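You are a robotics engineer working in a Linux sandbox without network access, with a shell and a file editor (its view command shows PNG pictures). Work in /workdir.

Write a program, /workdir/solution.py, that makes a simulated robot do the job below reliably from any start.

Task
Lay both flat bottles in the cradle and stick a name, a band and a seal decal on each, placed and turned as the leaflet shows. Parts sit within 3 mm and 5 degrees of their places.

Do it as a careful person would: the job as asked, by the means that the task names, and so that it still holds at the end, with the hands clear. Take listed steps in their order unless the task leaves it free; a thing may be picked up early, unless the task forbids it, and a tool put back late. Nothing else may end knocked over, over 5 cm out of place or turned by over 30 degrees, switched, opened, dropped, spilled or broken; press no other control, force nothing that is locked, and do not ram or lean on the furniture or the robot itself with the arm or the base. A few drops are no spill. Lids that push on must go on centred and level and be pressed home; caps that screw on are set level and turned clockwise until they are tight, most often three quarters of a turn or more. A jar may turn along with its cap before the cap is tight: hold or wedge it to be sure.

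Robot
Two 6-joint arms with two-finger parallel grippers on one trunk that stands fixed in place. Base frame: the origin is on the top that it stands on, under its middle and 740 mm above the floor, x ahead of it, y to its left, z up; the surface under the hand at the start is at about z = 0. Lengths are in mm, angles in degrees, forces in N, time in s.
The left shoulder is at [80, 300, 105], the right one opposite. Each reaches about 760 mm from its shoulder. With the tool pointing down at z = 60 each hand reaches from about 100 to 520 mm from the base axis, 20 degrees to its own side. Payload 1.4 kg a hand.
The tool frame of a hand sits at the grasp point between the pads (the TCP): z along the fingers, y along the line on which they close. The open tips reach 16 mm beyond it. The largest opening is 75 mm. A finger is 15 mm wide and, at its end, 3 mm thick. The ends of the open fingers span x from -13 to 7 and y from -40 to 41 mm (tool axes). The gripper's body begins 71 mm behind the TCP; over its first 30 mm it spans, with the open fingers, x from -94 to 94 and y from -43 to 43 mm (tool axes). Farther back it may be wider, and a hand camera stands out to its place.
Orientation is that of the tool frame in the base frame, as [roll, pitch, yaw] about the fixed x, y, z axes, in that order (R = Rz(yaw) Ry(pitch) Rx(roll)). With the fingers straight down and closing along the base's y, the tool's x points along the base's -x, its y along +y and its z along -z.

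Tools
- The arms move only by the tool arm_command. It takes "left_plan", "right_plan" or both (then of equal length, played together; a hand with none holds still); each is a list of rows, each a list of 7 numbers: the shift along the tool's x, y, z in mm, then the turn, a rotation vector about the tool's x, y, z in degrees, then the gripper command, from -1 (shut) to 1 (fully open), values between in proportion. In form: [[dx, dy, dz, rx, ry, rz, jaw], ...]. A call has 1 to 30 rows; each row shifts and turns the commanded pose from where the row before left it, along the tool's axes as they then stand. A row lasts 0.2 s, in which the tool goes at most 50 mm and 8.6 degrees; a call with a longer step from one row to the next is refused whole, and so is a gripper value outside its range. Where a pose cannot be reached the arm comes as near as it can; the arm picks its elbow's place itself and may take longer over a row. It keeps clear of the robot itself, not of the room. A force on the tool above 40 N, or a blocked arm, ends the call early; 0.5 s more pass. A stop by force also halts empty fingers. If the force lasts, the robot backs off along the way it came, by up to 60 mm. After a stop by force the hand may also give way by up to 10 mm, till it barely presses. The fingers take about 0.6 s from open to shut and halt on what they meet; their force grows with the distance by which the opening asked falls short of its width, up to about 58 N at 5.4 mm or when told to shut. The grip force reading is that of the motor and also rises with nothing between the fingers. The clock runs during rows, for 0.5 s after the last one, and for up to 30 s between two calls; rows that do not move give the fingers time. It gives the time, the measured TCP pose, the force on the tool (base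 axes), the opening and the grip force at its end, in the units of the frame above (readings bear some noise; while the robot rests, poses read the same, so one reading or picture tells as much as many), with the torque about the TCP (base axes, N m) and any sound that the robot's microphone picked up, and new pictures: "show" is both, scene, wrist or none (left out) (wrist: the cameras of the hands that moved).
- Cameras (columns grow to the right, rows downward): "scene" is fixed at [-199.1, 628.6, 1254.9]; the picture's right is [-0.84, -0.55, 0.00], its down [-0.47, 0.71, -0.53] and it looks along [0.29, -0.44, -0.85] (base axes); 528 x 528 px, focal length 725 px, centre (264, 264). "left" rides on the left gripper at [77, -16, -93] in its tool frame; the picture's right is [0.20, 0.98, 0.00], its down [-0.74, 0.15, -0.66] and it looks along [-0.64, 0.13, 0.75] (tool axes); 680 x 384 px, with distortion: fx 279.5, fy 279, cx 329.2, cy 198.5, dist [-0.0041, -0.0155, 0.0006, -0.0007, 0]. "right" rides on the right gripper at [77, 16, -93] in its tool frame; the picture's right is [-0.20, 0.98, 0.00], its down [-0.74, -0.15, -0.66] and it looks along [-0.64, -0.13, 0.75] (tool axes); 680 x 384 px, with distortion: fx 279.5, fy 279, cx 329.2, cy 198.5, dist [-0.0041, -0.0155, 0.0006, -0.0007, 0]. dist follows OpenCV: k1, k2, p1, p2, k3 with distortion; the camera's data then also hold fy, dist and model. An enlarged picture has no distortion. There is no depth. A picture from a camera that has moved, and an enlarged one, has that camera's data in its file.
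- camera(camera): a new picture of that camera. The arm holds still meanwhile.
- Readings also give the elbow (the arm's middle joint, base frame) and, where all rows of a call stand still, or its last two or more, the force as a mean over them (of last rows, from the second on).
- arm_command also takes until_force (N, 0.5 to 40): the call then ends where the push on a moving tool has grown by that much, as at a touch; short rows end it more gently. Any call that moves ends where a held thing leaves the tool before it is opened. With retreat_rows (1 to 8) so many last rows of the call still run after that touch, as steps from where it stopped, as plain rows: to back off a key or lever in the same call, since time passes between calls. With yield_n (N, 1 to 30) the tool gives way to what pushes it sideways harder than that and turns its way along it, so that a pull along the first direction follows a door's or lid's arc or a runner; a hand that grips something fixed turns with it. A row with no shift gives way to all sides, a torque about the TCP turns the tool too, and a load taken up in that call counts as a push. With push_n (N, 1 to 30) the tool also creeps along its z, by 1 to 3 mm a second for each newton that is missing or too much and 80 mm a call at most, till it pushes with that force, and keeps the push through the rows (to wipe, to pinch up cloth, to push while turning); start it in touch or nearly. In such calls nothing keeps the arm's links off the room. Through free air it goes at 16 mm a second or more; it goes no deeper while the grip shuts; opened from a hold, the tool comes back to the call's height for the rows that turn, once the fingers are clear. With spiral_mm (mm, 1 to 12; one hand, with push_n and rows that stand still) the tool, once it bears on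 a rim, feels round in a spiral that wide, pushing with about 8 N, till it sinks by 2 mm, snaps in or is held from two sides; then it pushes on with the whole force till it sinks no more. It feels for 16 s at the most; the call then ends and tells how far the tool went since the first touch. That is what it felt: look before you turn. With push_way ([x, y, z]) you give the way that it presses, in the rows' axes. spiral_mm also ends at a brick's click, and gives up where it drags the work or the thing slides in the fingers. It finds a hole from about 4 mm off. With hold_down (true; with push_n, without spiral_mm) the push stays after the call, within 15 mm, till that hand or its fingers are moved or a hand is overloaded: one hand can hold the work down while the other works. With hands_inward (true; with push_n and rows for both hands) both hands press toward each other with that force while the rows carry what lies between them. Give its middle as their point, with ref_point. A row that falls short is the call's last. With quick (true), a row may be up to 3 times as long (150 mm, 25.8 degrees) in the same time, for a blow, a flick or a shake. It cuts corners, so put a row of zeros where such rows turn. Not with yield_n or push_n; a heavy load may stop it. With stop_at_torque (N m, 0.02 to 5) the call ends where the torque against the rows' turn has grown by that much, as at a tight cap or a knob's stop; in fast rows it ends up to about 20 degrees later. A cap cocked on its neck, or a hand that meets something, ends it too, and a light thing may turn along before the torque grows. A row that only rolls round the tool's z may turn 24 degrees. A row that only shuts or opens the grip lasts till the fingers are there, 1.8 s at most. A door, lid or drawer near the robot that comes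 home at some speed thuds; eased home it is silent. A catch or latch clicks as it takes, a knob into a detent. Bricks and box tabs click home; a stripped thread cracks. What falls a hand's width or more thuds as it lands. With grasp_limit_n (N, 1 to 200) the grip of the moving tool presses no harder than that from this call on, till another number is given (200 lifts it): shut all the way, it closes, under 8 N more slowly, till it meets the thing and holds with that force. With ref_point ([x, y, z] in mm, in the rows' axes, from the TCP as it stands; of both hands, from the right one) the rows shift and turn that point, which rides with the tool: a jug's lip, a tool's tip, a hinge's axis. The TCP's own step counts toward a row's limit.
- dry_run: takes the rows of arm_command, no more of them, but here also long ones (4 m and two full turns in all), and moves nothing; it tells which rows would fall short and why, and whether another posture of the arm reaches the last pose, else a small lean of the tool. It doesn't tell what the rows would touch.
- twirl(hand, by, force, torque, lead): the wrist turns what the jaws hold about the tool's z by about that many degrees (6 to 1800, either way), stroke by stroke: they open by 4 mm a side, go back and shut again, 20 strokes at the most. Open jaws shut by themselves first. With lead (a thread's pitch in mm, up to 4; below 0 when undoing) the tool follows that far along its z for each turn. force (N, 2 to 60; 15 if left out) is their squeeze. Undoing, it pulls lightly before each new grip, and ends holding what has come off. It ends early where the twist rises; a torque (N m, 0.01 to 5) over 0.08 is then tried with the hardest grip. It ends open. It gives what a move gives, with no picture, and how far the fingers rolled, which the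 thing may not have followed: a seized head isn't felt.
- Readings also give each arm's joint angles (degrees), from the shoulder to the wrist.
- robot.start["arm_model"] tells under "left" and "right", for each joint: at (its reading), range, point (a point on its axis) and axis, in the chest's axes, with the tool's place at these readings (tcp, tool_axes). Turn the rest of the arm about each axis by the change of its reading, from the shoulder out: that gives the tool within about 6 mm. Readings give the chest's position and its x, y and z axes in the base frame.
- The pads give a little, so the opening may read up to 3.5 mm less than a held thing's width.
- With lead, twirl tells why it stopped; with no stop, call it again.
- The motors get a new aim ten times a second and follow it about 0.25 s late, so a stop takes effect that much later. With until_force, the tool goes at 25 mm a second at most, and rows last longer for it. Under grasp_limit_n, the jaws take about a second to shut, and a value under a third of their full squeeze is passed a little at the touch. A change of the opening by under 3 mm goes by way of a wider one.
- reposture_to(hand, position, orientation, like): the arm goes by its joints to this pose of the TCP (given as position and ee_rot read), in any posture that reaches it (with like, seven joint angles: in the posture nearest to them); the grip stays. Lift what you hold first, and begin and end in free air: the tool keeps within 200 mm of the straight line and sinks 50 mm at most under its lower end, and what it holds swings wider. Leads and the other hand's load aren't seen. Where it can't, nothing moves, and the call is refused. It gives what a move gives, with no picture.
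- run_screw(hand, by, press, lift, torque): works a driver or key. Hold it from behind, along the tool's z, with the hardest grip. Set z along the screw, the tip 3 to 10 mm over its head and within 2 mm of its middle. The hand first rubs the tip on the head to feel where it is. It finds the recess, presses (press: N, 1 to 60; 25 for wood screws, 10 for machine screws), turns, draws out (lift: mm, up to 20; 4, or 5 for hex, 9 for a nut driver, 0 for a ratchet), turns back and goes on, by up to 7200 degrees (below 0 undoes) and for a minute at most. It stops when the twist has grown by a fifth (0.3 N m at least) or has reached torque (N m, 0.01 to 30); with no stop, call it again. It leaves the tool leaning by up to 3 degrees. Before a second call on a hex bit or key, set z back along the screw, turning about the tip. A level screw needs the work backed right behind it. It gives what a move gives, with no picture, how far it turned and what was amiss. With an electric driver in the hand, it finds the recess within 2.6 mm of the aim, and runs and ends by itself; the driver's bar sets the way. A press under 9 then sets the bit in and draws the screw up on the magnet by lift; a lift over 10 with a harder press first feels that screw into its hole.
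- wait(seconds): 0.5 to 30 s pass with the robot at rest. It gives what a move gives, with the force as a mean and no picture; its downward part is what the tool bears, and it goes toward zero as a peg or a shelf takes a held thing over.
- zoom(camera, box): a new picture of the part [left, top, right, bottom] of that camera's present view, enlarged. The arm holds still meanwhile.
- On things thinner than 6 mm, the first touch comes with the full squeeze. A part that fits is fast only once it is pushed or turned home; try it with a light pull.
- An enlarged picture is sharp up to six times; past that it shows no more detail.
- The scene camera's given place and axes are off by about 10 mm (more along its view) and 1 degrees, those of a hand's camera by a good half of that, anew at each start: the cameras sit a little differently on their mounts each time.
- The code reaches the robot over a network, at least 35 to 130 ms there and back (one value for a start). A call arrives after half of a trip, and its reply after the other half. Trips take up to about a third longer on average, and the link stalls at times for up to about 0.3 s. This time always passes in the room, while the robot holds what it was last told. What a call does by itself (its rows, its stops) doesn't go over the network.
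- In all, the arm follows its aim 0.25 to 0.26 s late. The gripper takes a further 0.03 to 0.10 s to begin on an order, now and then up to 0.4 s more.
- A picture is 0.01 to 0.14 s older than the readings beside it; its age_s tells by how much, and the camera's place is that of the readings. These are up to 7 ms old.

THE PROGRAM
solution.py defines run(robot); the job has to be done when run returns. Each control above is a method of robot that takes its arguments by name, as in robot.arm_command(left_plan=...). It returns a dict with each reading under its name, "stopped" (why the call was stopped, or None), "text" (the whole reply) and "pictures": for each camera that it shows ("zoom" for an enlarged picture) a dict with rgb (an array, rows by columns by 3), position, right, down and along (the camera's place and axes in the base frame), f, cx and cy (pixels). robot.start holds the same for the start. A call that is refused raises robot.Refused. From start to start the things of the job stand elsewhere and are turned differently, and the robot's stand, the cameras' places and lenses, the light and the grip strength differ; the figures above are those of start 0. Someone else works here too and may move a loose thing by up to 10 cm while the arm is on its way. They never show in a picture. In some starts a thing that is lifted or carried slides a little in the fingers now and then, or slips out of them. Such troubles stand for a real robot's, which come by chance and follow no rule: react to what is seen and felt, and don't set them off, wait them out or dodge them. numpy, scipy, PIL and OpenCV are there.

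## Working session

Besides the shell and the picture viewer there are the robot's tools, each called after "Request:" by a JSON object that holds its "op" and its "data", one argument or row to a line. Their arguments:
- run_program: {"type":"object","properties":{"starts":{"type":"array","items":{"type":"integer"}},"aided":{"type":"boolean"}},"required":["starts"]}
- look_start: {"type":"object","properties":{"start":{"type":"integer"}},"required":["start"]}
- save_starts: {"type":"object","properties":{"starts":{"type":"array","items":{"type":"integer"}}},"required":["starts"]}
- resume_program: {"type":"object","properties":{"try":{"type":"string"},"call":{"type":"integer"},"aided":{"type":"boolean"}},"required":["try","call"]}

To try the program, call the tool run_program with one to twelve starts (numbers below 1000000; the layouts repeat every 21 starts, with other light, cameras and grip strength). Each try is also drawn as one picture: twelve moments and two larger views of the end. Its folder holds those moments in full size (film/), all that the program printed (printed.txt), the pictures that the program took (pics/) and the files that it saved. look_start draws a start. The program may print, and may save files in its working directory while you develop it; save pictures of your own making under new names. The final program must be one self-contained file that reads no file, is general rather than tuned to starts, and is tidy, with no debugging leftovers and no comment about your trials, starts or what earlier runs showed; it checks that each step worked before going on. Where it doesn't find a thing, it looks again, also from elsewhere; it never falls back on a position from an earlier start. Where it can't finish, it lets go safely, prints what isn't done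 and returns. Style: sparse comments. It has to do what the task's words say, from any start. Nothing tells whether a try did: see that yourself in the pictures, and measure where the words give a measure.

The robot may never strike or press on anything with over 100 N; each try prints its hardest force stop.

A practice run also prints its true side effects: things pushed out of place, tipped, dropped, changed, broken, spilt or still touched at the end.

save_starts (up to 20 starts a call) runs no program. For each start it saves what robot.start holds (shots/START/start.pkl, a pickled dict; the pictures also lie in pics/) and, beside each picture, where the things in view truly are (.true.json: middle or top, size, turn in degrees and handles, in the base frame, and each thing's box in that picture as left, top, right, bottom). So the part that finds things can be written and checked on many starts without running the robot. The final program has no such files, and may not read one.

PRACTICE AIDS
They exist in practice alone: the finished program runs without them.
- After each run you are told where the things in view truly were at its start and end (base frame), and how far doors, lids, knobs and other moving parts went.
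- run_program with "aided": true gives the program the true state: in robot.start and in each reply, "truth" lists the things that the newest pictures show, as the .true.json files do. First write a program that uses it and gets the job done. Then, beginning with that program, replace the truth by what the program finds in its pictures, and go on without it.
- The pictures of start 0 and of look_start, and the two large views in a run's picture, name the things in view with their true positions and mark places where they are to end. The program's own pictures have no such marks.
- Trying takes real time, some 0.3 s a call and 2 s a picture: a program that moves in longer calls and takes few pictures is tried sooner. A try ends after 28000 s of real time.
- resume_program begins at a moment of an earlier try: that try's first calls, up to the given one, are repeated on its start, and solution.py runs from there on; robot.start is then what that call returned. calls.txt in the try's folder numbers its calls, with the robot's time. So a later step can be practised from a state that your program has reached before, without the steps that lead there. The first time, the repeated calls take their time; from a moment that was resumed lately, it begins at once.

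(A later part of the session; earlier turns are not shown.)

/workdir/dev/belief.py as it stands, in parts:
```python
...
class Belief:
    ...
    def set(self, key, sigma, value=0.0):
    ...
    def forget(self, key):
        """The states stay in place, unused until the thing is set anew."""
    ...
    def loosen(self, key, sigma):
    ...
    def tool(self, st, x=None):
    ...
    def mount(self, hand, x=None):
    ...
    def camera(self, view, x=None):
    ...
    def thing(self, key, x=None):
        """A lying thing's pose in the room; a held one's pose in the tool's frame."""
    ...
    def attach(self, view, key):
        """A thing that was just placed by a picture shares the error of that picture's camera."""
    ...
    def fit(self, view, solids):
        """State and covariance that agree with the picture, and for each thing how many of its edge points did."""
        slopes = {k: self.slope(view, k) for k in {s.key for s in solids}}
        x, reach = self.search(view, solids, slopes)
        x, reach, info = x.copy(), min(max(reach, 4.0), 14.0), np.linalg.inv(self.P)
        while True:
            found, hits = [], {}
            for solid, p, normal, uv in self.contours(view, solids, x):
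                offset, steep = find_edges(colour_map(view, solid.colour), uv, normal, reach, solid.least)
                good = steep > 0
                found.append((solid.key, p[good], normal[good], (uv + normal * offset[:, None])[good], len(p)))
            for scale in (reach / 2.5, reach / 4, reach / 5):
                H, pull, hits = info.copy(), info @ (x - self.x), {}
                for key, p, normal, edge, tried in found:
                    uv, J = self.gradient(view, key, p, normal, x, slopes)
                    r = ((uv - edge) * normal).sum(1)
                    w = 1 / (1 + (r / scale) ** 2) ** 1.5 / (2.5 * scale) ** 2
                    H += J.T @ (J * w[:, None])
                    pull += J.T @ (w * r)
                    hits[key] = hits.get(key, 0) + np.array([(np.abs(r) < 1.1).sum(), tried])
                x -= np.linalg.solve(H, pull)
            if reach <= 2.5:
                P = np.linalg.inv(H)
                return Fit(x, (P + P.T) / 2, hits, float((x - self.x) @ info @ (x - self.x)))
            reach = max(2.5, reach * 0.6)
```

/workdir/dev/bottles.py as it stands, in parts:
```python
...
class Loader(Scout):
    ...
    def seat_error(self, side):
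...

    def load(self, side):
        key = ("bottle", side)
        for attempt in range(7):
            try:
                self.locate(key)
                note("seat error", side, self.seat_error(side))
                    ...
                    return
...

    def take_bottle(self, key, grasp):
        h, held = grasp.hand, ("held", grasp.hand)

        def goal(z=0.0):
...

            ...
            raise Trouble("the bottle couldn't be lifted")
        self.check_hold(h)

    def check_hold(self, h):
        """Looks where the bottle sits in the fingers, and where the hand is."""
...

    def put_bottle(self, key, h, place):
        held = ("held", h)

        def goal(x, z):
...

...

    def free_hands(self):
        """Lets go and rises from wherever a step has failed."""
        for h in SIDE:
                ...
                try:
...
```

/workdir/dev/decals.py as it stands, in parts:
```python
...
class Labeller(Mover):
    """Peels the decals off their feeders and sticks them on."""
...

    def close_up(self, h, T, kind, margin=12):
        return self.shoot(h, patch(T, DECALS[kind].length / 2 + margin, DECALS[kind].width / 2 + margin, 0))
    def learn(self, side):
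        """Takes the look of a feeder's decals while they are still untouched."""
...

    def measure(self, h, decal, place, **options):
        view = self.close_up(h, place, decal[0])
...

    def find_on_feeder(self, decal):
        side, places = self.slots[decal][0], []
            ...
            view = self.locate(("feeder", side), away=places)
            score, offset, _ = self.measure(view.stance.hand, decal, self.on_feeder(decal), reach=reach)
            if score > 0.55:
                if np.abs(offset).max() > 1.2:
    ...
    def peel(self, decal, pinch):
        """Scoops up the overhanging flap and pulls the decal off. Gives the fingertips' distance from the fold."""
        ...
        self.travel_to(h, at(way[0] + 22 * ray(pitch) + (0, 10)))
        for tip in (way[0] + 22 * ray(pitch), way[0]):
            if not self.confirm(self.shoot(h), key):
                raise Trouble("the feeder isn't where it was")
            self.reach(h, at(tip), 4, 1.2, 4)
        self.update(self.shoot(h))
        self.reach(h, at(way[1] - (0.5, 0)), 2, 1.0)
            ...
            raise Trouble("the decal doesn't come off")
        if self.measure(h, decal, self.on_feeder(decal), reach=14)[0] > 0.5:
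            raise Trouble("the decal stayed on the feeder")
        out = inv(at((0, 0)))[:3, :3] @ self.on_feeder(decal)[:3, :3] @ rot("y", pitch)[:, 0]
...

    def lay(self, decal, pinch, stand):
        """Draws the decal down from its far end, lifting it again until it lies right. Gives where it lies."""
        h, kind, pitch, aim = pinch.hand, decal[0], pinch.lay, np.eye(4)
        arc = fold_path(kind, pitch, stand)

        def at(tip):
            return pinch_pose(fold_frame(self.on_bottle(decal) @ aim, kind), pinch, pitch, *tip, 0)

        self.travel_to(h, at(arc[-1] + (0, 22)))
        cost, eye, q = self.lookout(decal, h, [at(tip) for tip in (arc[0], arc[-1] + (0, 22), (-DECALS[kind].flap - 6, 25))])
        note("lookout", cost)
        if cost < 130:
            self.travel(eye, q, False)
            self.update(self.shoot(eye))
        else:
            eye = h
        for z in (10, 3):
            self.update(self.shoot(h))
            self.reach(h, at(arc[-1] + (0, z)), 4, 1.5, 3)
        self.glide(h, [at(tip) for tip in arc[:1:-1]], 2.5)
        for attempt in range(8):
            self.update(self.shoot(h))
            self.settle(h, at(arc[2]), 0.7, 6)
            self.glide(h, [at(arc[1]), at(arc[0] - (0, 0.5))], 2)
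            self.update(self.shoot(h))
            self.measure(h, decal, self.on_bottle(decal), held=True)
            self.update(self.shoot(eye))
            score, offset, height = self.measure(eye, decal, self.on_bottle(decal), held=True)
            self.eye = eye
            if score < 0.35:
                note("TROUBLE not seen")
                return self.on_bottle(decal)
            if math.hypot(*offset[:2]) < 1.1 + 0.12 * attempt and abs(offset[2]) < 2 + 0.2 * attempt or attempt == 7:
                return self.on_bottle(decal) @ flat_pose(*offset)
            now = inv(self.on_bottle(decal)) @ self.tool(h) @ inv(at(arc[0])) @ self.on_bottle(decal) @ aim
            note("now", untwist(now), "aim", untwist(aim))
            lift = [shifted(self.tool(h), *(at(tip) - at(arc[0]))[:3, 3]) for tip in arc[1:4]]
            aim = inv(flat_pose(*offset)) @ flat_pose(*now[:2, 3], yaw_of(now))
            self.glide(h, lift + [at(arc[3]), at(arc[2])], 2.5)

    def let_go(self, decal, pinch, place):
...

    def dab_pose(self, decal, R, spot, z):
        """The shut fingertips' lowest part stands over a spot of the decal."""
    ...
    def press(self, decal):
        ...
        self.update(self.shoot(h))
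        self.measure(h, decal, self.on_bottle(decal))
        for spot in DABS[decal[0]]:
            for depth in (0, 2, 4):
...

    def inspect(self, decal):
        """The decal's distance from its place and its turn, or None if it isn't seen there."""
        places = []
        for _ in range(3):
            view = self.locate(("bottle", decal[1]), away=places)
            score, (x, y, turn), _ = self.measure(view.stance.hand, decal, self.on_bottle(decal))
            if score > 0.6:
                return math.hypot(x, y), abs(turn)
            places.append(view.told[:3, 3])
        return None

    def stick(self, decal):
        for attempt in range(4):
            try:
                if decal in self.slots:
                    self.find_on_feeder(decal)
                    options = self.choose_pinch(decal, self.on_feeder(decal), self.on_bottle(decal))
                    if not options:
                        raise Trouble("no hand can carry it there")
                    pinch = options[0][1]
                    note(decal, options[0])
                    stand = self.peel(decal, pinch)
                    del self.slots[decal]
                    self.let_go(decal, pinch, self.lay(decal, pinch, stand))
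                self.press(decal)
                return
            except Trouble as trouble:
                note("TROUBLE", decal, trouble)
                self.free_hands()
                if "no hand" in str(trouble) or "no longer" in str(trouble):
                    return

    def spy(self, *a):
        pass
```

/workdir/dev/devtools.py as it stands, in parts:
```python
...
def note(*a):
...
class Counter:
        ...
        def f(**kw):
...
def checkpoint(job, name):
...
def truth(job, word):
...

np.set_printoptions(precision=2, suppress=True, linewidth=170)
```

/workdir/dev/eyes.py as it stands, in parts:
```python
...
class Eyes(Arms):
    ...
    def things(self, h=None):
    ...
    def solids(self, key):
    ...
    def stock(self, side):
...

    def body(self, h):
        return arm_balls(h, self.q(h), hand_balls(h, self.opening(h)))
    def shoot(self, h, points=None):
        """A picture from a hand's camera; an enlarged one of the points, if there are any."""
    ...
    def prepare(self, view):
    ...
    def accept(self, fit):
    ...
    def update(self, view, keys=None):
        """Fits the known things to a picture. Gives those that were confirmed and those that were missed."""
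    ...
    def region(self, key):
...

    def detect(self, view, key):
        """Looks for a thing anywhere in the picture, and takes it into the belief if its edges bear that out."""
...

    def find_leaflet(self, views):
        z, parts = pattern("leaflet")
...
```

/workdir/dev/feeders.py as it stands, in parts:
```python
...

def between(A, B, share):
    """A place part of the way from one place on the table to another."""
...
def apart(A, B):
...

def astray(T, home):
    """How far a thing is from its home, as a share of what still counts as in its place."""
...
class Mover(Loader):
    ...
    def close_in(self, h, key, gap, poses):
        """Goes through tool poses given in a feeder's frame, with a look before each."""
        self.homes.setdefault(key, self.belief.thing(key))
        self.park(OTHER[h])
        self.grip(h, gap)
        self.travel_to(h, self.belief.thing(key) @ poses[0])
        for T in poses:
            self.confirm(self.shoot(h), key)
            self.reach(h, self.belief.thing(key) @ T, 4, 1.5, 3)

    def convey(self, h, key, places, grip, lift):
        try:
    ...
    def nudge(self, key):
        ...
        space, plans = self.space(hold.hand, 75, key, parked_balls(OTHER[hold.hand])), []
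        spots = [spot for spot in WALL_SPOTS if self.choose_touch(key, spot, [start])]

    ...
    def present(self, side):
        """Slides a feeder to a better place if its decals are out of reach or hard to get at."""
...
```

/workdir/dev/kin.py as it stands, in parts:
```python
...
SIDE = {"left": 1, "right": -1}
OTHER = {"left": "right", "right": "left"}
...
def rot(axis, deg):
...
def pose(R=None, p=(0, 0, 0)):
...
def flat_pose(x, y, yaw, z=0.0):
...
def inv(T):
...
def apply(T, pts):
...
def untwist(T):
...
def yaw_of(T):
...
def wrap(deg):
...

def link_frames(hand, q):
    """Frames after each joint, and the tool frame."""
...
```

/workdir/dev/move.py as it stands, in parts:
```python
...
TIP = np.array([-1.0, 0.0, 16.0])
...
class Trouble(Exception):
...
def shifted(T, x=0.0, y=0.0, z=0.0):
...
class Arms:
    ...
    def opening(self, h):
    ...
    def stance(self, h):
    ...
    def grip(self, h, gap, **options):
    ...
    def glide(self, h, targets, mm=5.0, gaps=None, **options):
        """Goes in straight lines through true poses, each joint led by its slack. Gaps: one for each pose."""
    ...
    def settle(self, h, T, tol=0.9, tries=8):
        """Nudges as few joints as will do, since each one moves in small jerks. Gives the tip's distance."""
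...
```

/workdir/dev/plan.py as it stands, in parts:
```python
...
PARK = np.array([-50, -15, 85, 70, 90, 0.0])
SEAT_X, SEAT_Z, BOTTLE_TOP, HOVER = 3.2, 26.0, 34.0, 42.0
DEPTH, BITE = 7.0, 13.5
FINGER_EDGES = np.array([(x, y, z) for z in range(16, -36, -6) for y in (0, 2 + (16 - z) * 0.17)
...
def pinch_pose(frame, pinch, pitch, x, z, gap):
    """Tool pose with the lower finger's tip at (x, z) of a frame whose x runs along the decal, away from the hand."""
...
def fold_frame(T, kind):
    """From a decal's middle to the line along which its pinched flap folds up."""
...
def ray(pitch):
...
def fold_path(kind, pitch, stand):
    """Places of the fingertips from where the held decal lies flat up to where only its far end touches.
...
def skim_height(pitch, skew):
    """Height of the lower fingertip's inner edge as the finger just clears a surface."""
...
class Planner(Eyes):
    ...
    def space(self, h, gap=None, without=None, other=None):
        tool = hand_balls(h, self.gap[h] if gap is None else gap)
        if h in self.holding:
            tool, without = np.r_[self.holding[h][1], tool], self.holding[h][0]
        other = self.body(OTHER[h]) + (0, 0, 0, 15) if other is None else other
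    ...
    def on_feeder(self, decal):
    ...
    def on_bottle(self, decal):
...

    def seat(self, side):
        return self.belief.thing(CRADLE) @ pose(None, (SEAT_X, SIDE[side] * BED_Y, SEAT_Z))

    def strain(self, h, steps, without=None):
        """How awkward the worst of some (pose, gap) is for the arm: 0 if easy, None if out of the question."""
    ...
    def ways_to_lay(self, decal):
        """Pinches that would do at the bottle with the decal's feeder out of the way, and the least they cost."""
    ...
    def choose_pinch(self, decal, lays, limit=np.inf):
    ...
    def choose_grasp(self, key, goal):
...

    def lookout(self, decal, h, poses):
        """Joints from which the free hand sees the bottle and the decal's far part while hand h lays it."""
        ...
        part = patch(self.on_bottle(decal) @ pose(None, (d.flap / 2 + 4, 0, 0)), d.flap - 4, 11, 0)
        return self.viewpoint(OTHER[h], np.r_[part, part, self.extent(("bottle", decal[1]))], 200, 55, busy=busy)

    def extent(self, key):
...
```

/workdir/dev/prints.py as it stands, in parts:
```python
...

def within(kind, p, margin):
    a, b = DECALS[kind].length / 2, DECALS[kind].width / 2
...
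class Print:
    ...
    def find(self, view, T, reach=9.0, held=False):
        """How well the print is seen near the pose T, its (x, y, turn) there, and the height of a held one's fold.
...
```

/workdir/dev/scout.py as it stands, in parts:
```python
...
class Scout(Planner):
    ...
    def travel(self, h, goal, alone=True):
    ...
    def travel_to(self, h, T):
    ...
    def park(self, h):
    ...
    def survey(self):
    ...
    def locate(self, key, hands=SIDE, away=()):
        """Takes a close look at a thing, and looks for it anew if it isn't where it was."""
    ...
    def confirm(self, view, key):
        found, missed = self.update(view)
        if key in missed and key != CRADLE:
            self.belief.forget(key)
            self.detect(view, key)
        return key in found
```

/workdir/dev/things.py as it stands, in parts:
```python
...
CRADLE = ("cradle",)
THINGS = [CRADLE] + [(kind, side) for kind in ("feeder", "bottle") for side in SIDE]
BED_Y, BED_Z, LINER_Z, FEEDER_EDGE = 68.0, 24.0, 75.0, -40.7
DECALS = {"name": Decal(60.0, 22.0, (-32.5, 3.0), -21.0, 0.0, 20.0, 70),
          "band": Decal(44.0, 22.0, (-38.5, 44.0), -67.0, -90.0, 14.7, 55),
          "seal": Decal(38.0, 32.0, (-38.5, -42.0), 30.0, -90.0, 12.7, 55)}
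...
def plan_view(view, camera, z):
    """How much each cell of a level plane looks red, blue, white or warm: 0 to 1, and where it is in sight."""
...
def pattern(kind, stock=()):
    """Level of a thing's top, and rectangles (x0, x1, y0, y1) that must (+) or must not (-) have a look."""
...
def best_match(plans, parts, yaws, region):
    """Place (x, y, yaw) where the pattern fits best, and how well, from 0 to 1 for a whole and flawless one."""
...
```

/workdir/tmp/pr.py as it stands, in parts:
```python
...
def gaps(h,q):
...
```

```bash
cd /workdir && python - <<'E'
def edit(path,*pairs):
    s=open(path).read()
    for a,b in zip(pairs[::2],pairs[1::2]):
        assert s.count(a)==1,(path,a,s.count(a))
        s=s.replace(a,b)
    open(path,'w').write(s)
def between(path,a,b,new):
    s=open(path).read(); i=s.index(a); j=s.index(b,i) if b else len(s)
    open(path,'w').write(s[:i]+new+s[j:])
open('tmp/ed.py','w').write('''def edit(path,*pairs):
    s=open(path).read()
    for a,b in zip(pairs[::2],pairs[1::2]):
        assert s.count(a)==1,(path,a,s.count(a))
        s=s.replace(a,b)
    open(path,'w').write(s)
def between(path,a,b,new):
    s=open(path).read(); i=s.index(a); j=s.index(b,i) if b else len(s)
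    open(path,'w').write(s[:i]+new+s[j:])
''')
edit('dev/belief.py',
'''        x, reach, info = x.copy(), min(max(reach, 4.0), 14.0), np.linalg.inv(self.P)
''','''        grain = max(1.0, view.f[0] / 400)
        x, reach, info = x.copy(), np.clip(reach, 4 * grain, 14 * grain), np.linalg.inv(self.P)
''',
'(np.abs(r) < 1.1).sum()','(np.abs(r) < 1.1 * grain).sum()',
'if reach <= 2.5:','if reach <= 2.5 * grain:',
'reach = max(2.5, reach * 0.6)','reach = max(2.5 * grain, reach * 0.6)')
between('dev/eyes.py','    def detect(','    def find_leaflet','''    def guesses(self, view, key):
        """Places (x, y, yaw, level) where a thing may be, going by the colours in a picture."""
        z, parts = pattern(key[0], self.stock(key[-1]))
        plan = plan_view(view, self.belief.camera(view), z)
        yaws = range(-180, 180, 5) if key[0] == "feeder" and len(parts) > 2 else range(-90, 90, 5)
        score, (x, y, yaw) = best_match([plan], parts, yaws, self.region(key))
        places = [(x, y, yaw, 0.0)] if score > 0.55 else []
        if key[0] == "bottle" and places:
            places.append((*((x, y) - 26 * rot("z", yaw)[:2, 0]), wrap(yaw + 180), 0.0))
        if key[0] == "bottle" and CRADLE in self.belief.known:
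            seat = self.seat(key[1])
            places.append((*seat[:2, 3], yaw_of(seat), SEAT_Z))
        return places

    def detect(self, view, key):
        """Looks for a thing anywhere in the picture, and takes it into the belief if its edges bear that out."""
        before, best = self.belief, (0.55, self.belief)
        view.screens = [s for s in view.screens if s[0] != key]
        for *place, level in self.guesses(view, key):
            self.belief = copy.deepcopy(before)
            self.belief.set(key, (3.5, 3.5, 2.5), place)
            self.belief.rest[key] = level
            if not level:
                self.belief.attach(view, key)
            fit = self.belief.fit(view, self.solids(key))
            good, tried = fit.hits.get(key, (0, 1))
            share = good / tried - 0.06 * (key[0] == "bottle" and abs(place[2]) > 90)
            note("  detect", key, np.array(place), level, good, tried, fit.x[self.belief.at[key]])
            if good >= 40 and share > best[0]:
                self.accept(fit)
                best = share, self.belief
        self.belief = best[1]
        self.prepare(view)

''')
edit('dev/eyes.py','''    def body(self, h):''','''    def seat(self, side):
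        return self.belief.thing(CRADLE) @ pose(None, (SEAT_X, SIDE[side] * BED_Y, SEAT_Z))

    def body(self, h):''')
edit('dev/plan.py','''    def seat(self, side):
        return self.belief.thing(CRADLE) @ pose(None, (SEAT_X, SIDE[side] * BED_Y, SEAT_Z))

''','','SEAT_X, SEAT_Z, BOTTLE_TOP, HOVER = 3.2, 26.0, 34.0, 42.0\nDEPTH, BITE = 7.0, 13.5','HOVER, DEPTH, BITE = 42.0, 7.0, 13.5')
edit('dev/things.py','BED_Y, BED_Z, LINER_Z, FEEDER_EDGE = 68.0, 24.0, 75.0, -40.7\n','BED_Y, BED_Z, SEAT_X, SEAT_Z, BOTTLE_TOP = 68.0, 24.0, 3.2, 26.0, 34.0\nLINER_Z, FEEDER_EDGE = 75.0, -40.7\n')
edit('dev/scout.py','''        if key in missed and key != CRADLE:
            self.belief.forget(key)
            self.detect(view, key)
        return key in found''','''        if key in missed and key != CRADLE:
            self.belief.forget(key)
            self.detect(view, key)
        return key in found

    def expect(self, h, key):
        """A look on the way to a thing. A thing that has moved ends the step; a poor view of it doesn't."""
        view, before = self.shoot(h), self.belief.thing(key)
        if key in self.update(view)[1]:
            self.detect(view, key)
            if np.any(np.array(apart(before, self.belief.thing(key))) > 5):
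                raise Trouble("the %s has moved" % key[0])
            return False
        return True''')
s=open('dev/feeders.py').read(); a=s.index('def between'); b=s.index('def astray'); geo=s[a:b]
open('dev/feeders.py','w').write(s[:a]+s[b:])
edit('dev/kin.py','def link_frames',geo+'def link_frames')
edit('dev/feeders.py','''            self.confirm(self.shoot(h), key)
''','''            if not self.expect(h, key) and T is poses[0]:
                raise Trouble("the feeder can't be made out")
''','''        self.homes.setdefault(key, self.belief.thing(key))
        self.park(OTHER[h])''','''        self.park(OTHER[h])''',
'''            self.reach(h, self.belief.thing(key) @ T, 4, 1.5, 3)
''','''            self.reach(h, self.belief.thing(key) @ T, 4, 1.5, 3)
        self.homes.setdefault(key, self.belief.thing(key))
''')
between('dev/bottles.py','    def load(','    def take_bottle','''    def seated(self, side, slack=1.0):
        self.locate(("bottle", side))
        note("seat error", side, self.seat_error(side))
        return (np.abs(self.seat_error(side)) < np.array([1.6, 2, 1, 2]) * slack).all()

    def load(self, side):
        key = ("bottle", side)
        for attempt in range(7):
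            try:
                if self.seated(side, 1 + attempt / 12):
                    return
                options = self.choose_grasp(key, self.seat(side))
                if not options:
                    raise Trouble("no grasp fits")
                grasp, source = options[0][1], self.belief.thing(key)
                note("grasp", options[0])
                try:
                    self.take_bottle(key, grasp)
                    self.put_bottle(key, grasp.hand, lambda: self.seat(side), self.check_hold)
                except Trouble as trouble:
                    note("TROUBLE", trouble)
                    if grasp.hand in self.holding and self.opening(grasp.hand) > 50:
                        self.put_bottle(key, grasp.hand, lambda: source, lambda h: None)
                    raise
            except Trouble as trouble:
                note("TROUBLE", trouble)
                self.free_hands()
        raise Trouble("it won't lie in the cradle")

''')
edit('dev/bottles.py','def put_bottle(self, key, h, place):','def put_bottle(self, key, h, place, check):',
'''            self.check_hold(h)
            self.reach(h, goal(x, z), 4, tol, 5)
        self.check_hold(h)''','''            check(h)
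            self.reach(h, goal(x, z), 4, tol, 5)
        check(h)''',
'''            if h in self.holding:
                self.grip(h, 75)''','''            if h in self.holding and self.holding[h][0][0] == "bottle":
                self.grip(h, 75)''',
'''"""Lets go and rises from wherever a step has failed."""''','''"""Rises from wherever a step has failed; only a decal is kept hold of."""''')

between('dev/decals.py','    def measure(','    def find_on_feeder','''    def measure(self, view, decal, place, **options):
        found = self.prints[decal].find(view, inv(self.belief.camera(view)) @ place, **options)
        note("measure", view.stance.hand[0], decal, round(found[0], 2), found[1], round(found[2], 1), "true", relative(self, decal), truth(self, decal[0]))
        return found

    def gauge(self, h, decal, **options):
        """Measures a decal against its bottle, both in one enlarged picture."""
        key = ("bottle", decal[1])
        self.belief.loosen(key, 0.3)
        view = self.shoot(h, self.extent(key))
        self.update(view, [key])
        return self.measure(view, decal, self.on_bottle(decal), **options)

''')
edit('dev/decals.py','''            score, offset, _ = self.measure(view.stance.hand, decal, self.on_feeder(decal), reach=reach)
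''','''            close = self.close_up(view.stance.hand, self.on_feeder(decal), decal[0], reach + 3)
            score, offset, _ = self.measure(close, decal, self.on_feeder(decal), reach=reach)
''','margin=12):','margin):',
'''        for tip in (way[0] + 22 * ray(pitch), way[0]):
            if not self.confirm(self.shoot(h), key):
                raise Trouble("the feeder isn't where it was")
            self.reach(h, at(tip), 4, 1.2, 4)
''','''        for tip in (way[0] + 22 * ray(pitch), way[0]):
            if not self.expect(h, key) and still_there() < 0.5:
                raise Trouble("the feeder isn't where it was")
            self.reach(h, at(tip), 4, 1.2, 4)
''','''        self.park(OTHER[h])
        self.grip(h, gaps[0])
''','''        def still_there(reach=3):
            place = self.on_feeder(decal)
            return self.measure(self.close_up(h, place, kind, 12), decal, place, reach=reach)[0]

        self.park(OTHER[h])
        self.grip(h, gaps[0])
''','''        if self.measure(h, decal, self.on_feeder(decal), reach=14)[0] > 0.5:
''','''        if still_there(14) > 0.5:
''','''        self.measure(h, decal, self.on_bottle(decal))
        for spot''','''        for spot''')
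between('dev/decals.py','    def lay(','    def dab_pose','''    def lay(self, decal, pinch, stand):
        """Draws the decal down from its far end, lifting it again until it lies right, and lets go of it."""
        h, kind, pitch, aim = pinch.hand, decal[0], pinch.lay, np.eye(4)
        arc, eyes = fold_path(kind, pitch, stand), [h]

        def at(tip):
            return pinch_pose(fold_frame(self.on_bottle(decal) @ aim, kind), pinch, pitch, *tip, 0)

        def post_lookout(away=()):
            poses = [at(tip) for tip in (arc[0], arc[-1] + (0, 22), (-DECALS[kind].flap - 6, 25))]
            cost, eye, q = self.lookout(decal, h, poses, away)
            note("lookout", cost)
            if cost < 130 + 80 * len(away):
                self.travel(eye, q, False)
                self.update(self.shoot(eye))
                eyes[:] = eye, h

        def observe():
            for attempt in range(3):
                for eye in eyes:
                    found = self.gauge(eye, decal, held=True, reach=9 + 4 * attempt)
                    if found[0] > (0.6, 0.5, 0.4)[attempt]:
                        return found[1:]
                post_lookout([(self.tool(eyes[0]) @ self.belief.mount(eyes[0]))[:3, 3]])
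            raise Trouble("the decal can't be seen on the bottle")

        self.travel_to(h, at(arc[-1] + (0, 22)))
        post_lookout()
        for z in (10, 3):
            self.update(self.shoot(h))
            self.reach(h, at(arc[-1] + (0, z)), 4, 1.5, 3)
        self.glide(h, [at(tip) for tip in arc[:1:-1]], 2.5)
        for attempt in range(10):
            self.update(self.shoot(h))
            self.settle(h, at(arc[2]), 0.7, 6)
            self.glide(h, [at(arc[1]), at(arc[0] - (0, 0.5))], 2)
            offset, height = observe()
            if math.hypot(*offset[:2]) < 1 + 0.1 * attempt and abs(offset[2]) < 2 + 0.15 * attempt or attempt == 9:
                break
            now = inv(self.on_bottle(decal)) @ self.tool(h) @ inv(at(arc[0])) @ self.on_bottle(decal) @ aim
            note("now", untwist(now), "aim", untwist(aim))
            lift = [shifted(self.tool(h), *(at(tip) - at(arc[0]))[:3, 3]) for tip in arc[1:4]]
            aim = inv(flat_pose(*offset)) @ flat_pose(*now[:2, 3], yaw_of(now))
            self.glide(h, lift + [at(arc[3]), at(arc[2])], 2.5)
        self.let_go(decal, pinch, self.on_bottle(decal) @ flat_pose(*offset), height)
        self.gauge(eyes[0], decal, held=True)

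    def let_go(self, decal, pinch, place, height):
        """Lowers the flap on the finger that its glue clings to, and draws that finger off level with the bottle."""
        h, flap, frame, along = pinch.hand, DECALS[decal[0]].flap, fold_frame(place, decal[0]), ray(pinch.lay)
        T, low = self.tool(h), skim_height(pinch.lay, pinch.skew)
        tip = apply(inv(frame) @ T, TIP)[[0, 2]]
        depth = np.clip(flap - (tip - (0, np.clip(height, 0, 3))) @ along, 3, flap - 2)
        flattest = math.degrees(math.asin(min((low + depth * along[1]) / flap, 1)))
        wide = np.clip(depth * math.tan(math.radians(min(pinch.lay - flattest, 65))) + 4, 9, 13)
        start = tip + along[::-1] * (-wide / 2, wide / 2)
        way = [(flap + 1) * ray(angle) - depth * along for angle in np.linspace(pinch.lay - 20, flattest, 3)]
        way = np.minimum.accumulate([start] + [np.maximum(p, (-99, low)) for p in way + [(-flap - 4, low)]])[1:]
        note("let go", tip, round(depth, 1), round(flattest), round(wide), start, way.round(1).tolist())

        def at(lower):
            x, z = lower - start
            return shifted(T, *frame[:3, :3] @ (x, 0, z))

        self.spy("down", decal, h)
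        self.grip(h, wide)
        self.holding.pop(h, None)
        self.spy("open", decal, h)
        if not self.glide(h, [at(p) for p in way], 1):
            self.glide(h, [at(way[-1])], 1)
        self.spy("off", decal, h)
        self.glide(h, [at(way[-1] + (-2, 4)), at(way[-1] + (-2, 25))], 3)

''')
between('dev/decals.py','    def inspect(',None,'''    def inspect(self, decal):
        """The decal's distance from its place and its turn, or None if it isn't seen there."""
        places = []
        for _ in range(3):
            view = self.locate(("bottle", decal[1]), away=places)
            score, (x, y, turn), _ = self.gauge(view.stance.hand, decal)
            if score > 0.6:
                return math.hypot(x, y), abs(turn)
            places.append(view.told[:3, 3])
        return None

    def fetch(self, decal, failed):
        """Picks a decal up, if possible in a way that hasn't failed yet."""
        self.find_on_feeder(decal)
        lays = [(least + 25 * failed.count(pinch[:3]), extra + 25 * failed.count(pinch[:3]), pinch)
                for least, extra, pinch in self.ways_to_lay(decal)]
        cost, pinch = self.choose_pinch(decal, sorted(lays))
        if pinch is None:
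            self.present(self.slots[decal][0])
            raise Trouble("no hand can carry it there")
        note(decal, cost, pinch)
        failed.append(pinch[:3])
        stand = self.peel(decal, pinch)
        del self.slots[decal]
        return pinch, stand

    def stick(self, decal):
        failed, pinch = [], None
        for attempt in range(6):
            try:
                if decal in self.slots:
                    if not self.seated(decal[1], 1.6):
                        self.load(decal[1])
                    pinch, stand = self.fetch(decal, failed)
                if pinch and pinch.hand in self.holding:
                    self.lay(decal, pinch, stand)
                if not self.inspect(decal):
                    break
                return self.press(decal)
            except Trouble as trouble:
                note("TROUBLE", decal, trouble)
                self.free_hands()
                if pinch:
                    pinch = pinch._replace(lay=min(pinch.lay + 5, 90))
        self.holding.clear()
        raise Trouble("it didn't get onto the bottle")

    def spy(self, *a):
        pass


# ---------------------------------------------------------------- the job

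def attempt(job, what, step, *arguments):
    try:
        return step(*arguments)
    except (Trouble, job.robot.Refused) as trouble:
        print("Trouble with %s: %s" % (what, trouble))
        job.free_hands()


def work(job):
    """Does the job; gives what a last look finds undone."""
    decals = [(kind, side) for kind in DECALS for side in SIDE]
    job.survey()
    for side in SIDE:
        job.learn(side)
    for side in SIDE:
        attempt(job, "the %s bottle" % side, job.load, side)
    checkpoint(job, "bottles")
    for side in SIDE:
        attempt(job, "the %s feeder" % side, job.present, side)
    checkpoint(job, "feeders")
    for decal in decals:
        attempt(job, "the %s %s" % decal[::-1], job.stick, decal)
        checkpoint(job, "".join(decal))
    undone = ["the %s feeder isn't back in its place" % key[1] for key in list(job.homes)
              if not attempt(job, "the %s feeder" % key[1], job.put_back, key)]
    for side in SIDE:
        if not attempt(job, "the %s bottle" % side, job.seated, side, 1.9):
            undone.append("the %s bottle isn't seated in the cradle" % side)
        for kind in DECALS:
            error = attempt(job, "the %s %s" % (side, kind), job.inspect, (kind, side))
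            if not error or error[0] > 3 or error[1] > 5:
                undone.append("the %s %s isn't in its place" % (side, kind))
    return undone
''')
edit('dev/plan.py','def lookout(self, decal, h, poses):','def lookout(self, decal, h, poses, away):','200, 55, busy=busy)','200, 55, away, busy)')
edit('dev/devtools.py','np.set_printoptions','''def relative(job, decal):
    """True offset of a decal from its place on the bottle, in the decal's axes."""
    T = job.robot.truth
    b = [t for t in T if "bottle" in t["name"]]
    d = [t for t in T if decal[0] in t["name"] and "carton" not in t["name"]]
    if not b or not d:
        return None
    P = job.on_bottle(decal)[:2, 3]
    b, d = (min(l, key=lambda t: np.linalg.norm(t["centre"][:2] - P)) for l in (b, d))
    D = inv(flat_pose(*b["centre"][:2], b["yaw"] + 90) @ flat_pose(DECALS[decal[0]].along, 0, DECALS[decal[0]].turn)) @ flat_pose(*d["centre"][:2], d["yaw"] + 90 * (decal[0] == "name"))
    return (D[:2, 3].round(1).tolist(), round(yaw_of(D)), d["centre"][2], d["tilt"]) if np.linalg.norm(D[:2, 3]) < 40 else None


np.set_printoptions''')
E
cat > tmp/exp0.py <<'E'
def run(robot):
    J=Labeller(Counter(robot))
    print(work(J))
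    for h in SIDE: J.park(h)
E
cp tmp/exp0.py tmp/whole.py; sh go.sh
```

```text
(no output)
```

Request:
{"op": "run_program", "data": {
  "starts": [3,8,4,11],
  "aided": true
}}

```text
start 3: the program ran to its end; ended at 3035 s after 2300 calls; force stops 1, the hardest at 45 N; side effects: none; picture: runs/061_start3/film.png
truly, at the start (base frame, mm): flat red bottle middle [280.0, 294.0, 17.0], turned -98.0 degrees; band decal middle [129.0, 201.0, 75.0], turned 9.0 degrees; name decal middle [142.0, 161.0, 75.0], turned -81.0 degrees; blue seal decal middle [143.0, 116.0, 75.0], turned 9.0 degrees; flat red bottle middle [299.0, -386.0, 17.0], turned -103.0 degrees; band decal middle [274.0, -153.0, 75.0], turned -24.0 degrees; name decal middle [263.0, -193.0, 75.0], turned -114.0 degrees; green seal decal middle [239.0, -231.0, 75.0], turned -24.0 degrees; decal feeder middle [291.0, -209.0, 38.0], turned -114.0 degrees; name decal carton middle [560.0, -390.0, 35.0], turned -87.0 degrees; decal feeder middle [174.0, 163.0, 38.0], turned -81.0 degrees; decal squeegee middle [315.0, -60.0, 30.0], turned -90.0 degrees; leaflet middle [502.0, -46.0, 133.0], turned -86.0 degrees; seal decal carton middle [550.0, -565.0, 35.0], turned -95.0 degrees
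truly, at the end (base frame, mm): flat red bottle middle [170.0, 9.0, 43.0], turned -90.0 degrees; band decal middle [105.0, 12.0, 60.0], turned -90.0 degrees; name decal middle [154.0, 12.0, 60.0], turned -91.0 degrees; blue seal decal middle [200.0, 8.0, 60.0], turned -90.0 degrees; flat red bottle middle [168.0, -128.0, 43.0], turned -90.0 degrees; band decal middle [102.0, -127.0, 60.0], turned -90.0 degrees; name decal middle [149.0, -128.0, 60.0], turned -91.0 degrees; green seal decal middle [248.0, -217.0, 87.0], turned 144.0 degrees; decal feeder middle [289.0, -196.0, 38.0], turned -126.0 degrees; seal decal carton middle [550.0, -565.0, 35.0], turned -95.0 degrees; name decal carton middle [560.0, -390.0, 35.0], turned -87.0 degrees; decal feeder middle [177.0, 155.0, 38.0], turned -78.0 degrees
62 TROUBLE the bottle couldn't be lifted
62 TROUBLE the bottle couldn't be lifted
Trouble with the right feeder: row 4 steps farther than a row can; nothing moved
1165 TROUBLE the hand doesn't get down to the bottle
1165 TROUBLE the hand doesn't get down to the bottle
1340 TROUBLE ('seal', 'left') it won't lie in the cradle
1742 TROUBLE ('seal', 'left') it won't lie in the cradle
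1767 TROUBLE the hand doesn't get down to the bottle
1767 TROUBLE the hand doesn't get down to the bottle
1855 TROUBLE the bottle couldn't be lifted
1855 TROUBLE the bottle couldn't be lifted
2042 TROUBLE ('seal', 'right') the decal can't be seen on the bottle
2072 TROUBLE ('seal', 'right') the decal can't be seen on the bottle
2107 TROUBLE ('seal', 'right') the decal can't be seen on the bottle
2141 TROUBLE ('seal', 'right') the decal can't be seen on the bottle
2185 TROUBLE ('seal', 'right') the decal can't be seen on the bottle
2224 TROUBLE ('seal', 'right') the decal can't be seen on the bottle
Trouble with the right seal: it didn't get onto the bottle
Trouble with the left feeder: the feeder doesn't slide
["the left feeder isn't back in its place", "the left name isn't in its place", "the left band isn't in its place", "the right seal isn't in its place"]

start 8: the program ran to its end; ended at 1478 s after 842 calls; force stops 0; side effects: none; picture: runs/061_start8/film.png
truly, at the start (base frame, mm): flat red bottle middle [241.0, 347.0, 17.0], turned -65.0 degrees; band decal middle [231.0, 229.0, 75.0], turned 11.0 degrees; name decal middle [244.0, 190.0, 75.0], turned -79.0 degrees; blue seal decal middle [246.0, 145.0, 75.0], turned 11.0 degrees; flat red bottle middle [356.0, -270.0, 17.0], turned -64.0 degrees; band decal middle [117.0, -165.0, 75.0], turned 1.0 degrees; name decal middle [123.0, -206.0, 75.0], turned -89.0 degrees; green seal decal middle [118.0, -251.0, 75.0], turned 1.0 degrees; decal feeder middle [277.0, 193.0, 38.0], turned -79.0 degrees; name decal carton middle [560.0, -290.0, 35.0], turned -87.0 degrees; seal decal carton middle [550.0, -465.0, 35.0], turned -95.0 degrees; decal feeder middle [156.0, -208.0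, 38.0], turned -89.0 degrees; decal squeegee middle [315.0, 40.0, 30.0], turned -90.0 degrees; leaflet middle [448.0, 37.0, 133.0], turned -89.0 degrees
truly, at the end (base frame, mm): flat red bottle middle [170.0, 108.0, 43.0], turned -90.0 degrees; band decal middle [128.0, 104.0, 63.0], turned -16.0 degrees; name decal middle [150.0, 108.0, 60.0], turned -90.0 degrees; blue seal decal middle [197.0, 108.0, 60.0], turned -89.0 degrees; flat red bottle middle [167.0, -27.0, 43.0], turned -90.0 degrees; band decal middle [100.0, -27.0, 60.0], turned -90.0 degrees; name decal middle [147.0, -27.0, 60.0], turned -90.0 degrees; green seal decal middle [198.0, -30.0, 60.0], turned -93.0 degrees; decal feeder middle [188.0, -202.0, 38.0], turned -80.0 degrees; decal feeder middle [283.0, 196.0, 38.0], turned -80.0 degrees; seal decal carton middle [550.0, -465.0, 35.0], turned -95.0 degrees; heel stop middle [165.0, -855.0, 39.0], turned -94.0 degrees; orange roller middle [295.0, -868.0, 20.0], turned 0.0 degrees
Trouble with the left band: it didn't get onto the bottle
Trouble with the right feeder: the feeder doesn't slide
["the right feeder isn't back in its place", "the left band isn't in its place", "the left seal isn't in its place"]

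start 4: the program ran to its end; ended at 1239 s after 762 calls; force stops 0; side effects: none; picture: runs/061_start4/film.png
truly, at the start (base frame, mm): flat red bottle middle [314.0, 345.0, 17.0], turned -78.0 degrees; band decal middle [194.0, 223.0, 75.0], turned -4.0 degrees; name decal middle [197.0, 182.0, 75.0], turned -94.0 degrees; blue seal decal middle [187.0, 138.0, 75.0], turned -4.0 degrees; flat red bottle middle [270.0, -455.0, 17.0], turned -71.0 degrees; band decal middle [266.0, -183.0, 75.0], turned -7.0 degrees; name decal middle [267.0, -225.0, 75.0], turned -97.0 degrees; green seal decal middle [255.0, -269.0, 75.0], turned -7.0 degrees; decal feeder middle [299.0, -232.0, 38.0], turned -97.0 degrees; name decal carton middle [560.0, -390.0, 35.0], turned -87.0 degrees; decal feeder middle [229.0, 176.0, 38.0], turned -94.0 degrees; leaflet middle [512.0, -58.0, 133.0], turned -87.0 degrees; decal squeegee middle [315.0, -60.0, 30.0], turned -90.0 degrees; seal decal carton middle [550.0, -565.0, 35.0], turned -95.0 degrees
truly, at the end (base frame, mm): flat red bottle middle [168.0, 8.0, 43.0], turned -90.0 degrees; band decal middle [101.0, 7.0, 60.0], turned -90.0 degrees; name decal middle [148.0, 8.0, 60.0], turned -90.0 degrees; blue seal decal middle [199.0, 8.0, 60.0], turned -90.0 degrees; flat red bottle middle [167.0, -127.0, 43.0], turned -90.0 degrees; band decal middle [101.0, -127.0, 60.0], turned -90.0 degrees; name decal middle [148.0, -127.0, 60.0], turned -90.0 degrees; green seal decal middle [197.0, -128.0, 60.0], turned -90.0 degrees; decal feeder middle [298.0, -234.0, 38.0], turned -97.0 degrees; seal decal carton middle [550.0, -565.0, 35.0], turned -95.0 degrees; decal feeder middle [233.0, 176.0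, 38.0], turned -94.0 degrees; name decal carton middle [560.0, -390.0, 35.0], turned -87.0 degrees
[]

start 11: the program ran to its end; ended at 1642 s after 960 calls; force stops 0; side effects: none; picture: runs/061_start11/film.png
truly, at the start (base frame, mm): flat red bottle middle [135.0, 467.0, 17.0], turned -93.0 degrees; band decal middle [240.0, 317.0, 75.0], turned 17.0 degrees; name decal middle [257.0, 280.0, 75.0], turned -73.0 degrees; blue seal decal middle [265.0, 235.0, 75.0], turned 17.0 degrees; flat red bottle middle [297.0, -353.0, 17.0], turned -57.0 degrees; band decal middle [163.0, -134.0, 75.0], turned -9.0 degrees; name decal middle [163.0, -175.0, 75.0], turned -99.0 degrees; green seal decal middle [149.0, -219.0, 75.0], turned -9.0 degrees; decal feeder middle [289.0, 286.0, 38.0], turned -73.0 degrees; name decal carton middle [560.0, -290.0, 35.0], turned -87.0 degrees; decal feeder middle [194.0, -183.0, 38.0], turned -99.0 degrees; seal decal carton middle [550.0, -465.0, 35.0], turned -95.0 degrees; decal squeegee middle [315.0, 40.0, 30.0], turned -90.0 degrees; leaflet middle [488.0, 77.0, 133.0], turned -86.0 degrees
truly, at the end (base frame, mm): flat red bottle middle [169.0, 109.0, 43.0], turned -90.0 degrees; band decal middle [102.0, 108.0, 60.0], turned -90.0 degrees; name decal middle [149.0, 109.0, 60.0], turned -91.0 degrees; flat red bottle middle [167.0, -28.0, 43.0], turned -90.0 degrees; band decal middle [101.0, -29.0, 60.0], turned -90.0 degrees; name decal middle [158.0, -28.0, 60.0], turned -90.0 degrees; green seal decal middle [197.0, -30.0, 61.0], turned -89.0 degrees; decal feeder middle [294.0, 290.0, 38.0], turned -73.0 degrees; seal decal carton middle [550.0, -465.0, 35.0], turned -95.0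 degrees; decal feeder middle [204.0, -187.0, 38.0], turned -90.0 degrees; orange roller middle [295.0, -868.0, 20.0], turned 0.0 degrees; heel stop middle [165.0, -855.0, 39.0], turned -94.0 degrees
373 TROUBLE ('name', 'left') the left arm was stopped on its way
429 TROUBLE ('name', 'right') the feeder has moved
490 TROUBLE ('name', 'right') no hand can carry it there
Trouble with the right name: it didn't get onto the bottle
["the right name isn't in its place"]
```

```bash
cd /workdir; ls runs | tail -4
```

```text
061_start11
061_start3
061_start4
061_start8
```

```bash
cd /workdir; cat > tmp/l.sh <<'E'
d=$(ls -d runs/$1* | tail -1); awk -v a=${2:-0} -v b=${3:-99999} '$1>=a && $1<=b' $d/log.txt | grep -v "${4:- fit\|settle\|print\|bear\|lead\|detect}" | sed "s/\[('.*//; s/np.float64//g; s/('\([a-z]*\)', '\(.\)[a-z]*')/\1-\2/g; s/  */ /g" | cut -c1-160
E
sh tmp/l.sh 061_start11 100 960 | grep -v "now\|seat err\|dab\|let go"
```

```text
107 held [ 0.36 -0. 0.01 0.03 0.25 0.03]
109 held [-0.25 -0. -0.84 -0.01 0.31 0.09]
116 held [-0.32 0.07 -1.42 0. -0.16 0.04]
123 held [-0.26 0.1 -1.62 0.03 -0.6 0.02]
130 held [-0.21 0.12 -1.45 0.04 -0.82 0.03]
140 CHECKPOINT bottles 140 t 239.3
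142 effort left 46.45004336246973 [283.13 284.77 16.37]
142 better place 11.194371496804905 Hold(hand='left', end=1, tilt=55) (array([310. , 284.77]), 0.0)
164 conveyed [304.75 285.4 -1.16] 
168 effort left 7.08 [304.42 285.24 -1. ]
168 better place -22.92 None False
170 effort right inf [ 184.64 -183.09 -9.61]
170 nudge right [ 26. -65.] 23.852818766242564 -3.0296438306574274 [ 193.16 -169.56] 0.08584993537376294
187 conveyed [ 201.1 -176.1 -0.14] 
190 effort right inf [ 186.15 -182.61 -9.16]
190 nudge right [ 26. -65.] 23.35739884961599 -3.481345820986917 [ 194.56 -169.02] 0.5330387019351537
205 conveyed [ 205.46 -175.38 -0.13] 
208 effort right inf [ 188.84 -181.99 -8.28]
208 nudge right [ 26. -65.] 25.321222566699035 -1.4576614609583203 [ 197.04 -168.27] 1.4123476874018306
223 conveyed [ 206.98 -173.72 0.54] 
226 effort right inf [ 189.87 -181.14 -8.2 ]
226 nudge right [ 26. -65.] 24.133806160400283 -2.6973940308464037 [ 198.05 -167.41] 1.4983906284683377
241 conveyed [ 208.39 -173.29 0.9 ] 
244 effort right inf [ 191.85 -180.08 -8.04]
244 nudge right [ 26. -65.] 24.01441593531628 -2.9128671928383056 [ 199.99 -166.33] 1.6520383461809403
260 conveyed [ 210.38 -172.03 0.77] 
263 effort right inf [ 199.09 -180.11 -7.77]
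263 nudge right [ 26. -65.] 29 3.2946309404699434 [ 207.17 -166.31] 1.9262530754782439
278 conveyed [ 212.04 -168.59 1.7 ] 
283 effort right inf [ 192.31 -179.35 -7.92]
283 nudge right [ 26. -65.] 23.319829699833278 -3.6227639734474195 [ 200.42 -165.58] 1.7758051468202156
298 conveyed [ 210.79 -172.16 1.2 ] 
301 effort right inf [ 193.73 -178.61 -7.54]
301 nudge left [-12. 65.] 23 -3.2066138232281816 [ 185.71 -192.44] 2.1530280427621475
319 conveyed [ 186.83 -175.89 2.67] 
321 CHECKPOINT feeders 321 t 568.4
326 measure l name-l 0.93 [-0.26 0.14 0.03] 1.0 true None 
326 name-l 5.86 Pinch(hand='left', flip=0, skew=0, pick=50, lay=65)
340 stand [-8.7 9.67] 13.00046127089338
342 measure l name-l 0.2 [0. 0. 0.] 0.0 true None 
343 lookout 53.15288822551203
358 measure r name-l 0.83 [1.19 0.34 0.3 ] 0.4 true ([7.0, 1.0], 0, 70.0, 1) 
368 measure r name-l 0.9 [-0.27 0.45 -0.08] 0.0 true ([6.0, 1.0], 0, 69.0, 0) 
372 measure r name-l 0.86 [ 0.13 0.45 -0.37] -0.2 true ([1.0, 1.0], 0, 60.0, 0) 
373 stopped: 23 (row 23: the arm can't take that pose from this posture; short by 12.0 mm and 3.0 degrees) right_position: 
373 TROUBLE name-l the left arm was stopped on its way
378 measure r name-l 0.94 [ 0.76 0.46 -0.32] 1.0 true ([1.0, 1.0], 0, 60.0, 0) 
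399 CHECKPOINT nameleft 399 t 709.5
404 measure l name-r 0.95 [ 4.27 -0.2 -1.47] 1.0 true None 
406 effort right inf [ 189.56 -177.62 -5.6 ]
406 nudge right [39.5 50. ] 23 -2.6677774705662145 [ 175.37 -170.27] 7.216988493072779
423 conveyed [ 164.69 -169.9 5.98] 
426 effort right inf [ 167.7 -151.88 5.96]
426 nudge right [39.5 50. ] 3.1120213264469214 3.885272637350681 [ 154.23 -160.52] 12.81436364296793
429 TROUBLE name-r the feeder has moved
434 measure r name-r 0.94 [-4.52 0.22 1.52] 1.0 true None 
436 effort right inf [ 171.86 -192.51 5.92]
436 nudge right [ 7. -65.] 27 6.46731738867588 [ 179.92 -161.6 ] 17.84014273615235
455 conveyed [ 183.3 -164.31 18.05] 
458 effort right inf [ 175.11 -163.67 14.78]
458 better place 47.809510894448294 Hold(hand='right', end=-1, tilt=55) (array([ 290. , -238.67]), -36.0)
486 conveyed [ 288.7 -240.14 -35.88] 
490 effort right 30.4500975445918 [ 289.16 -241.07 -36.31]
490 better place 0.45009754459179874 None False
490 TROUBLE name-r no hand can carry it there
495 measure r name-r 0.93 [-0.09 -0.03 -0.02] 1.0 true None 
495 name-r 6.859999999999999 Pinch(hand='left', flip=0, skew=0, pick=55, lay=60)
523 stand [-5.95 8.47] 10.349983404032349
525 measure l name-r 0.19 [0. 0. 0.] 0.0 true None 
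526 lookout 53.69930635254606
544 measure r name-r 0.92 [1.64 1.17 0.21] 1.4 true ([7.0, 1.0], 0, 70.0, 3) 
549 measure r name-r 0.91 [0.64 0.27 0.09] 0.9 true ([6.0, 0.0], 0, 69.0, 2) 
553 measure r name-r 0.36 [-3.51 0.16 -0.2 ] 2.1 true ([12.0, -1.0], 0, 62.0, 3) 
558 measure r name-r 0.3 [-1.81 -0.33 -0.56] 1.0 true ([12.0, -1.0], 0, 62.0, 3) 
561 measure r name-r 0.33 [-3.29 -1.51 0.53] 1.0 true ([12.0, -1.0], 0, 62.0, 3) 
564 measure r name-r 0.24 [0. 0. 0.] 0.0 true ([12.0, -1.0], 0, 62.0, 3) 
565 CHECKPOINT nameright 565 t 1010.9
570 measure r band-l 0.92 [-0.22 0.13 -0.04] 1.0 true None 
570 band-l 1.06 Pinch(hand='left', flip=1, skew=0, pick=50, lay=55)
586 stand [-3.01 8.13] 8.163634951682981
588 measure l band-l 0.16 [0. 0. 0.] 0.0 true None 
589 lookout 39.725417115020385
601 measure r band-l 0.59 [-1.35 1.12 0.13] 1.7 true ([2.0, 1.0], 0, 67.0, 8) 
602 measure l band-l 0.81 [-1.49 1.07 0.14] 1.3 true ([2.0, 1.0], 0, 67.0, 8) 
607 measure r band-l 0.52 [ 0.56 0.54 -0.5 ] 2.0 true ([4.0, 0.0], 0, 67.0, 5) 
608 measure l band-l 0.83 [0.64 0.39 0.24] 0.8 true ([4.0, 0.0], 0, 67.0, 5) 
612 measure r band-l 0.48 [0.72 0.33 0.27] 0.1 true ([1.0, 0.0], 0, 60.0, 0) 
616 measure l band-l 0.92 [0.63 0.23 0.41] 1.0 true ([1.0, 0.0], 0, 60.0, 0) 
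636 CHECKPOINT bandleft 636 t 1130.9
641 measure l band-r 0.9 [-0.32 0.28 -0.01] 1.0 true None 
641 band-r 8.41 Pinch(hand='left', flip=1, skew=-15, pick=50, lay=50)
671 stand [-3.17 6.85] 7.287161919901891
673 measure l band-r 0.13 [0. 0. 0.] 0.0 true None 
674 lookout 32.46063673774269
685 measure r band-r 0.93 [ 0.55 0.42 -0.23] 0.6 true ([4.0, 1.0], 0, 66.0, 0) 
689 measure r band-r 0.94 [ 0.54 0.4 -0.33] 0.7 true ([1.0, 1.0], 0, 60.0, 0) 
693 measure r band-r 0.94 [ 0.55 0.82 -0.26] 1.0 true ([1.0, 1.0], 0, 60.0, 0) 
713 CHECKPOINT bandright 713 t 1253.1
718 measure r seal-l 0.78 [-0.69 0.29 0.13] 1.0 true None 
718 seal-l 0.16 Pinch(hand='left', flip=1, skew=0, pick=50, lay=50)
739 stand [-2.56 3.92] 4.644210411418975
741 measure l seal-l 0.19 [0. 0. 0.] 0.0 true None 
742 lookout 32.443871967066364
754 measure r seal-l 0.94 [ 1.34 -0.62 -0.68] 0.2 true ([4.0, 0.0], 0, 65.0, 0) 
760 measure r seal-l 0.94 [ 0.4 -0.5 -0.18] 0.1 true ([2.0, -1.0], 0, 65.0, 0) 
764 measure r seal-l 0.95 [ 0.42 -1.07 -0.12] 0.3 true ([1.0, -1.0], 0, 60.0, 0) 
768 measure r seal-l 0.97 [ 0.38 -1.38 0.24] 1.0 true ([1.0, -1.0], 0, 60.0, 0) 
788 CHECKPOINT sealleft 788 t 1379.9
794 measure r seal-r 0.95 [-0.31 -0.22 0.14] 1.0 true None 
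794 seal-r 14.82950918612863 Pinch(hand='left', flip=1, skew=-15, pick=30, lay=50)
824 stand [-4.02 2.76] 4.86100498775664
826 measure l seal-r 0.19 [0. 0. 0.] 0.0 true None 
827 lookout 32.69443505565447
841 measure r seal-r 0.95 [ 0.93 -0.16 -0.92] 2.2 true ([3.0, 0.0], -1, 66.0, 3) 
845 measure r seal-r 0.94 [ 1.79 -0.9 0.94] 4.7 true ([2.0, 0.0], 1, 64.0, 11) 
849 measure r seal-r 0.86 [ 2.07 -0.25 -0.01] 1.0 true ([2.0, 0.0], 1, 64.0, 11) 
869 CHECKPOINT sealright 869 t 1510.4
871 astray feeder-l 0.5204696213485477
896 conveyed [283.23 293.31 17.46] 
900 astray feeder-l 0.1745561403196209
903 astray feeder-r 2.3833050190276843
927 conveyed [ 202.88 -184.74 0.88] 
931 astray feeder-r 0.3547561042832646
936 measure r name-l 0.93 [ 0.77 0.52 -0.26] 1.0 true ([1.0, 0.0], -1, 60.0, 0) 
939 measure r band-l 0.93 [0.68 0.33 0.43] 1.0 true ([1.0, 0.0], 0, 60.0, 0) 
942 measure r seal-l 0.98 [ 0.38 -1.42 0.33] 1.0 true ([1.0, -1.0], 0, 60.0, 0) 
947 measure r name-r 0.31 [-1.89 -0.47 -0.49] 1.0 true ([12.0, 0.0], 0, 60.0, 0) 
950 measure r name-r 0.31 [-1.74 -0.33 -0.53] 1.0 true ([12.0, 0.0], 0, 60.0, 0) 
953 measure r name-r 0.3 [-1.89 -0.37 -0.53] 1.0 true ([12.0, 0.0], 0, 60.0, 0) 
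956 measure r band-r 0.95 [ 0.58 0.81 -0.25] 1.0 true ([1.0, 1.0], 0, 60.0, 0) 
959 measure r seal-r 0.95 [ 2.13 -0.95 1.17] 1.0 true ([2.0, 0.0], 1, 61.0, 1) 
```

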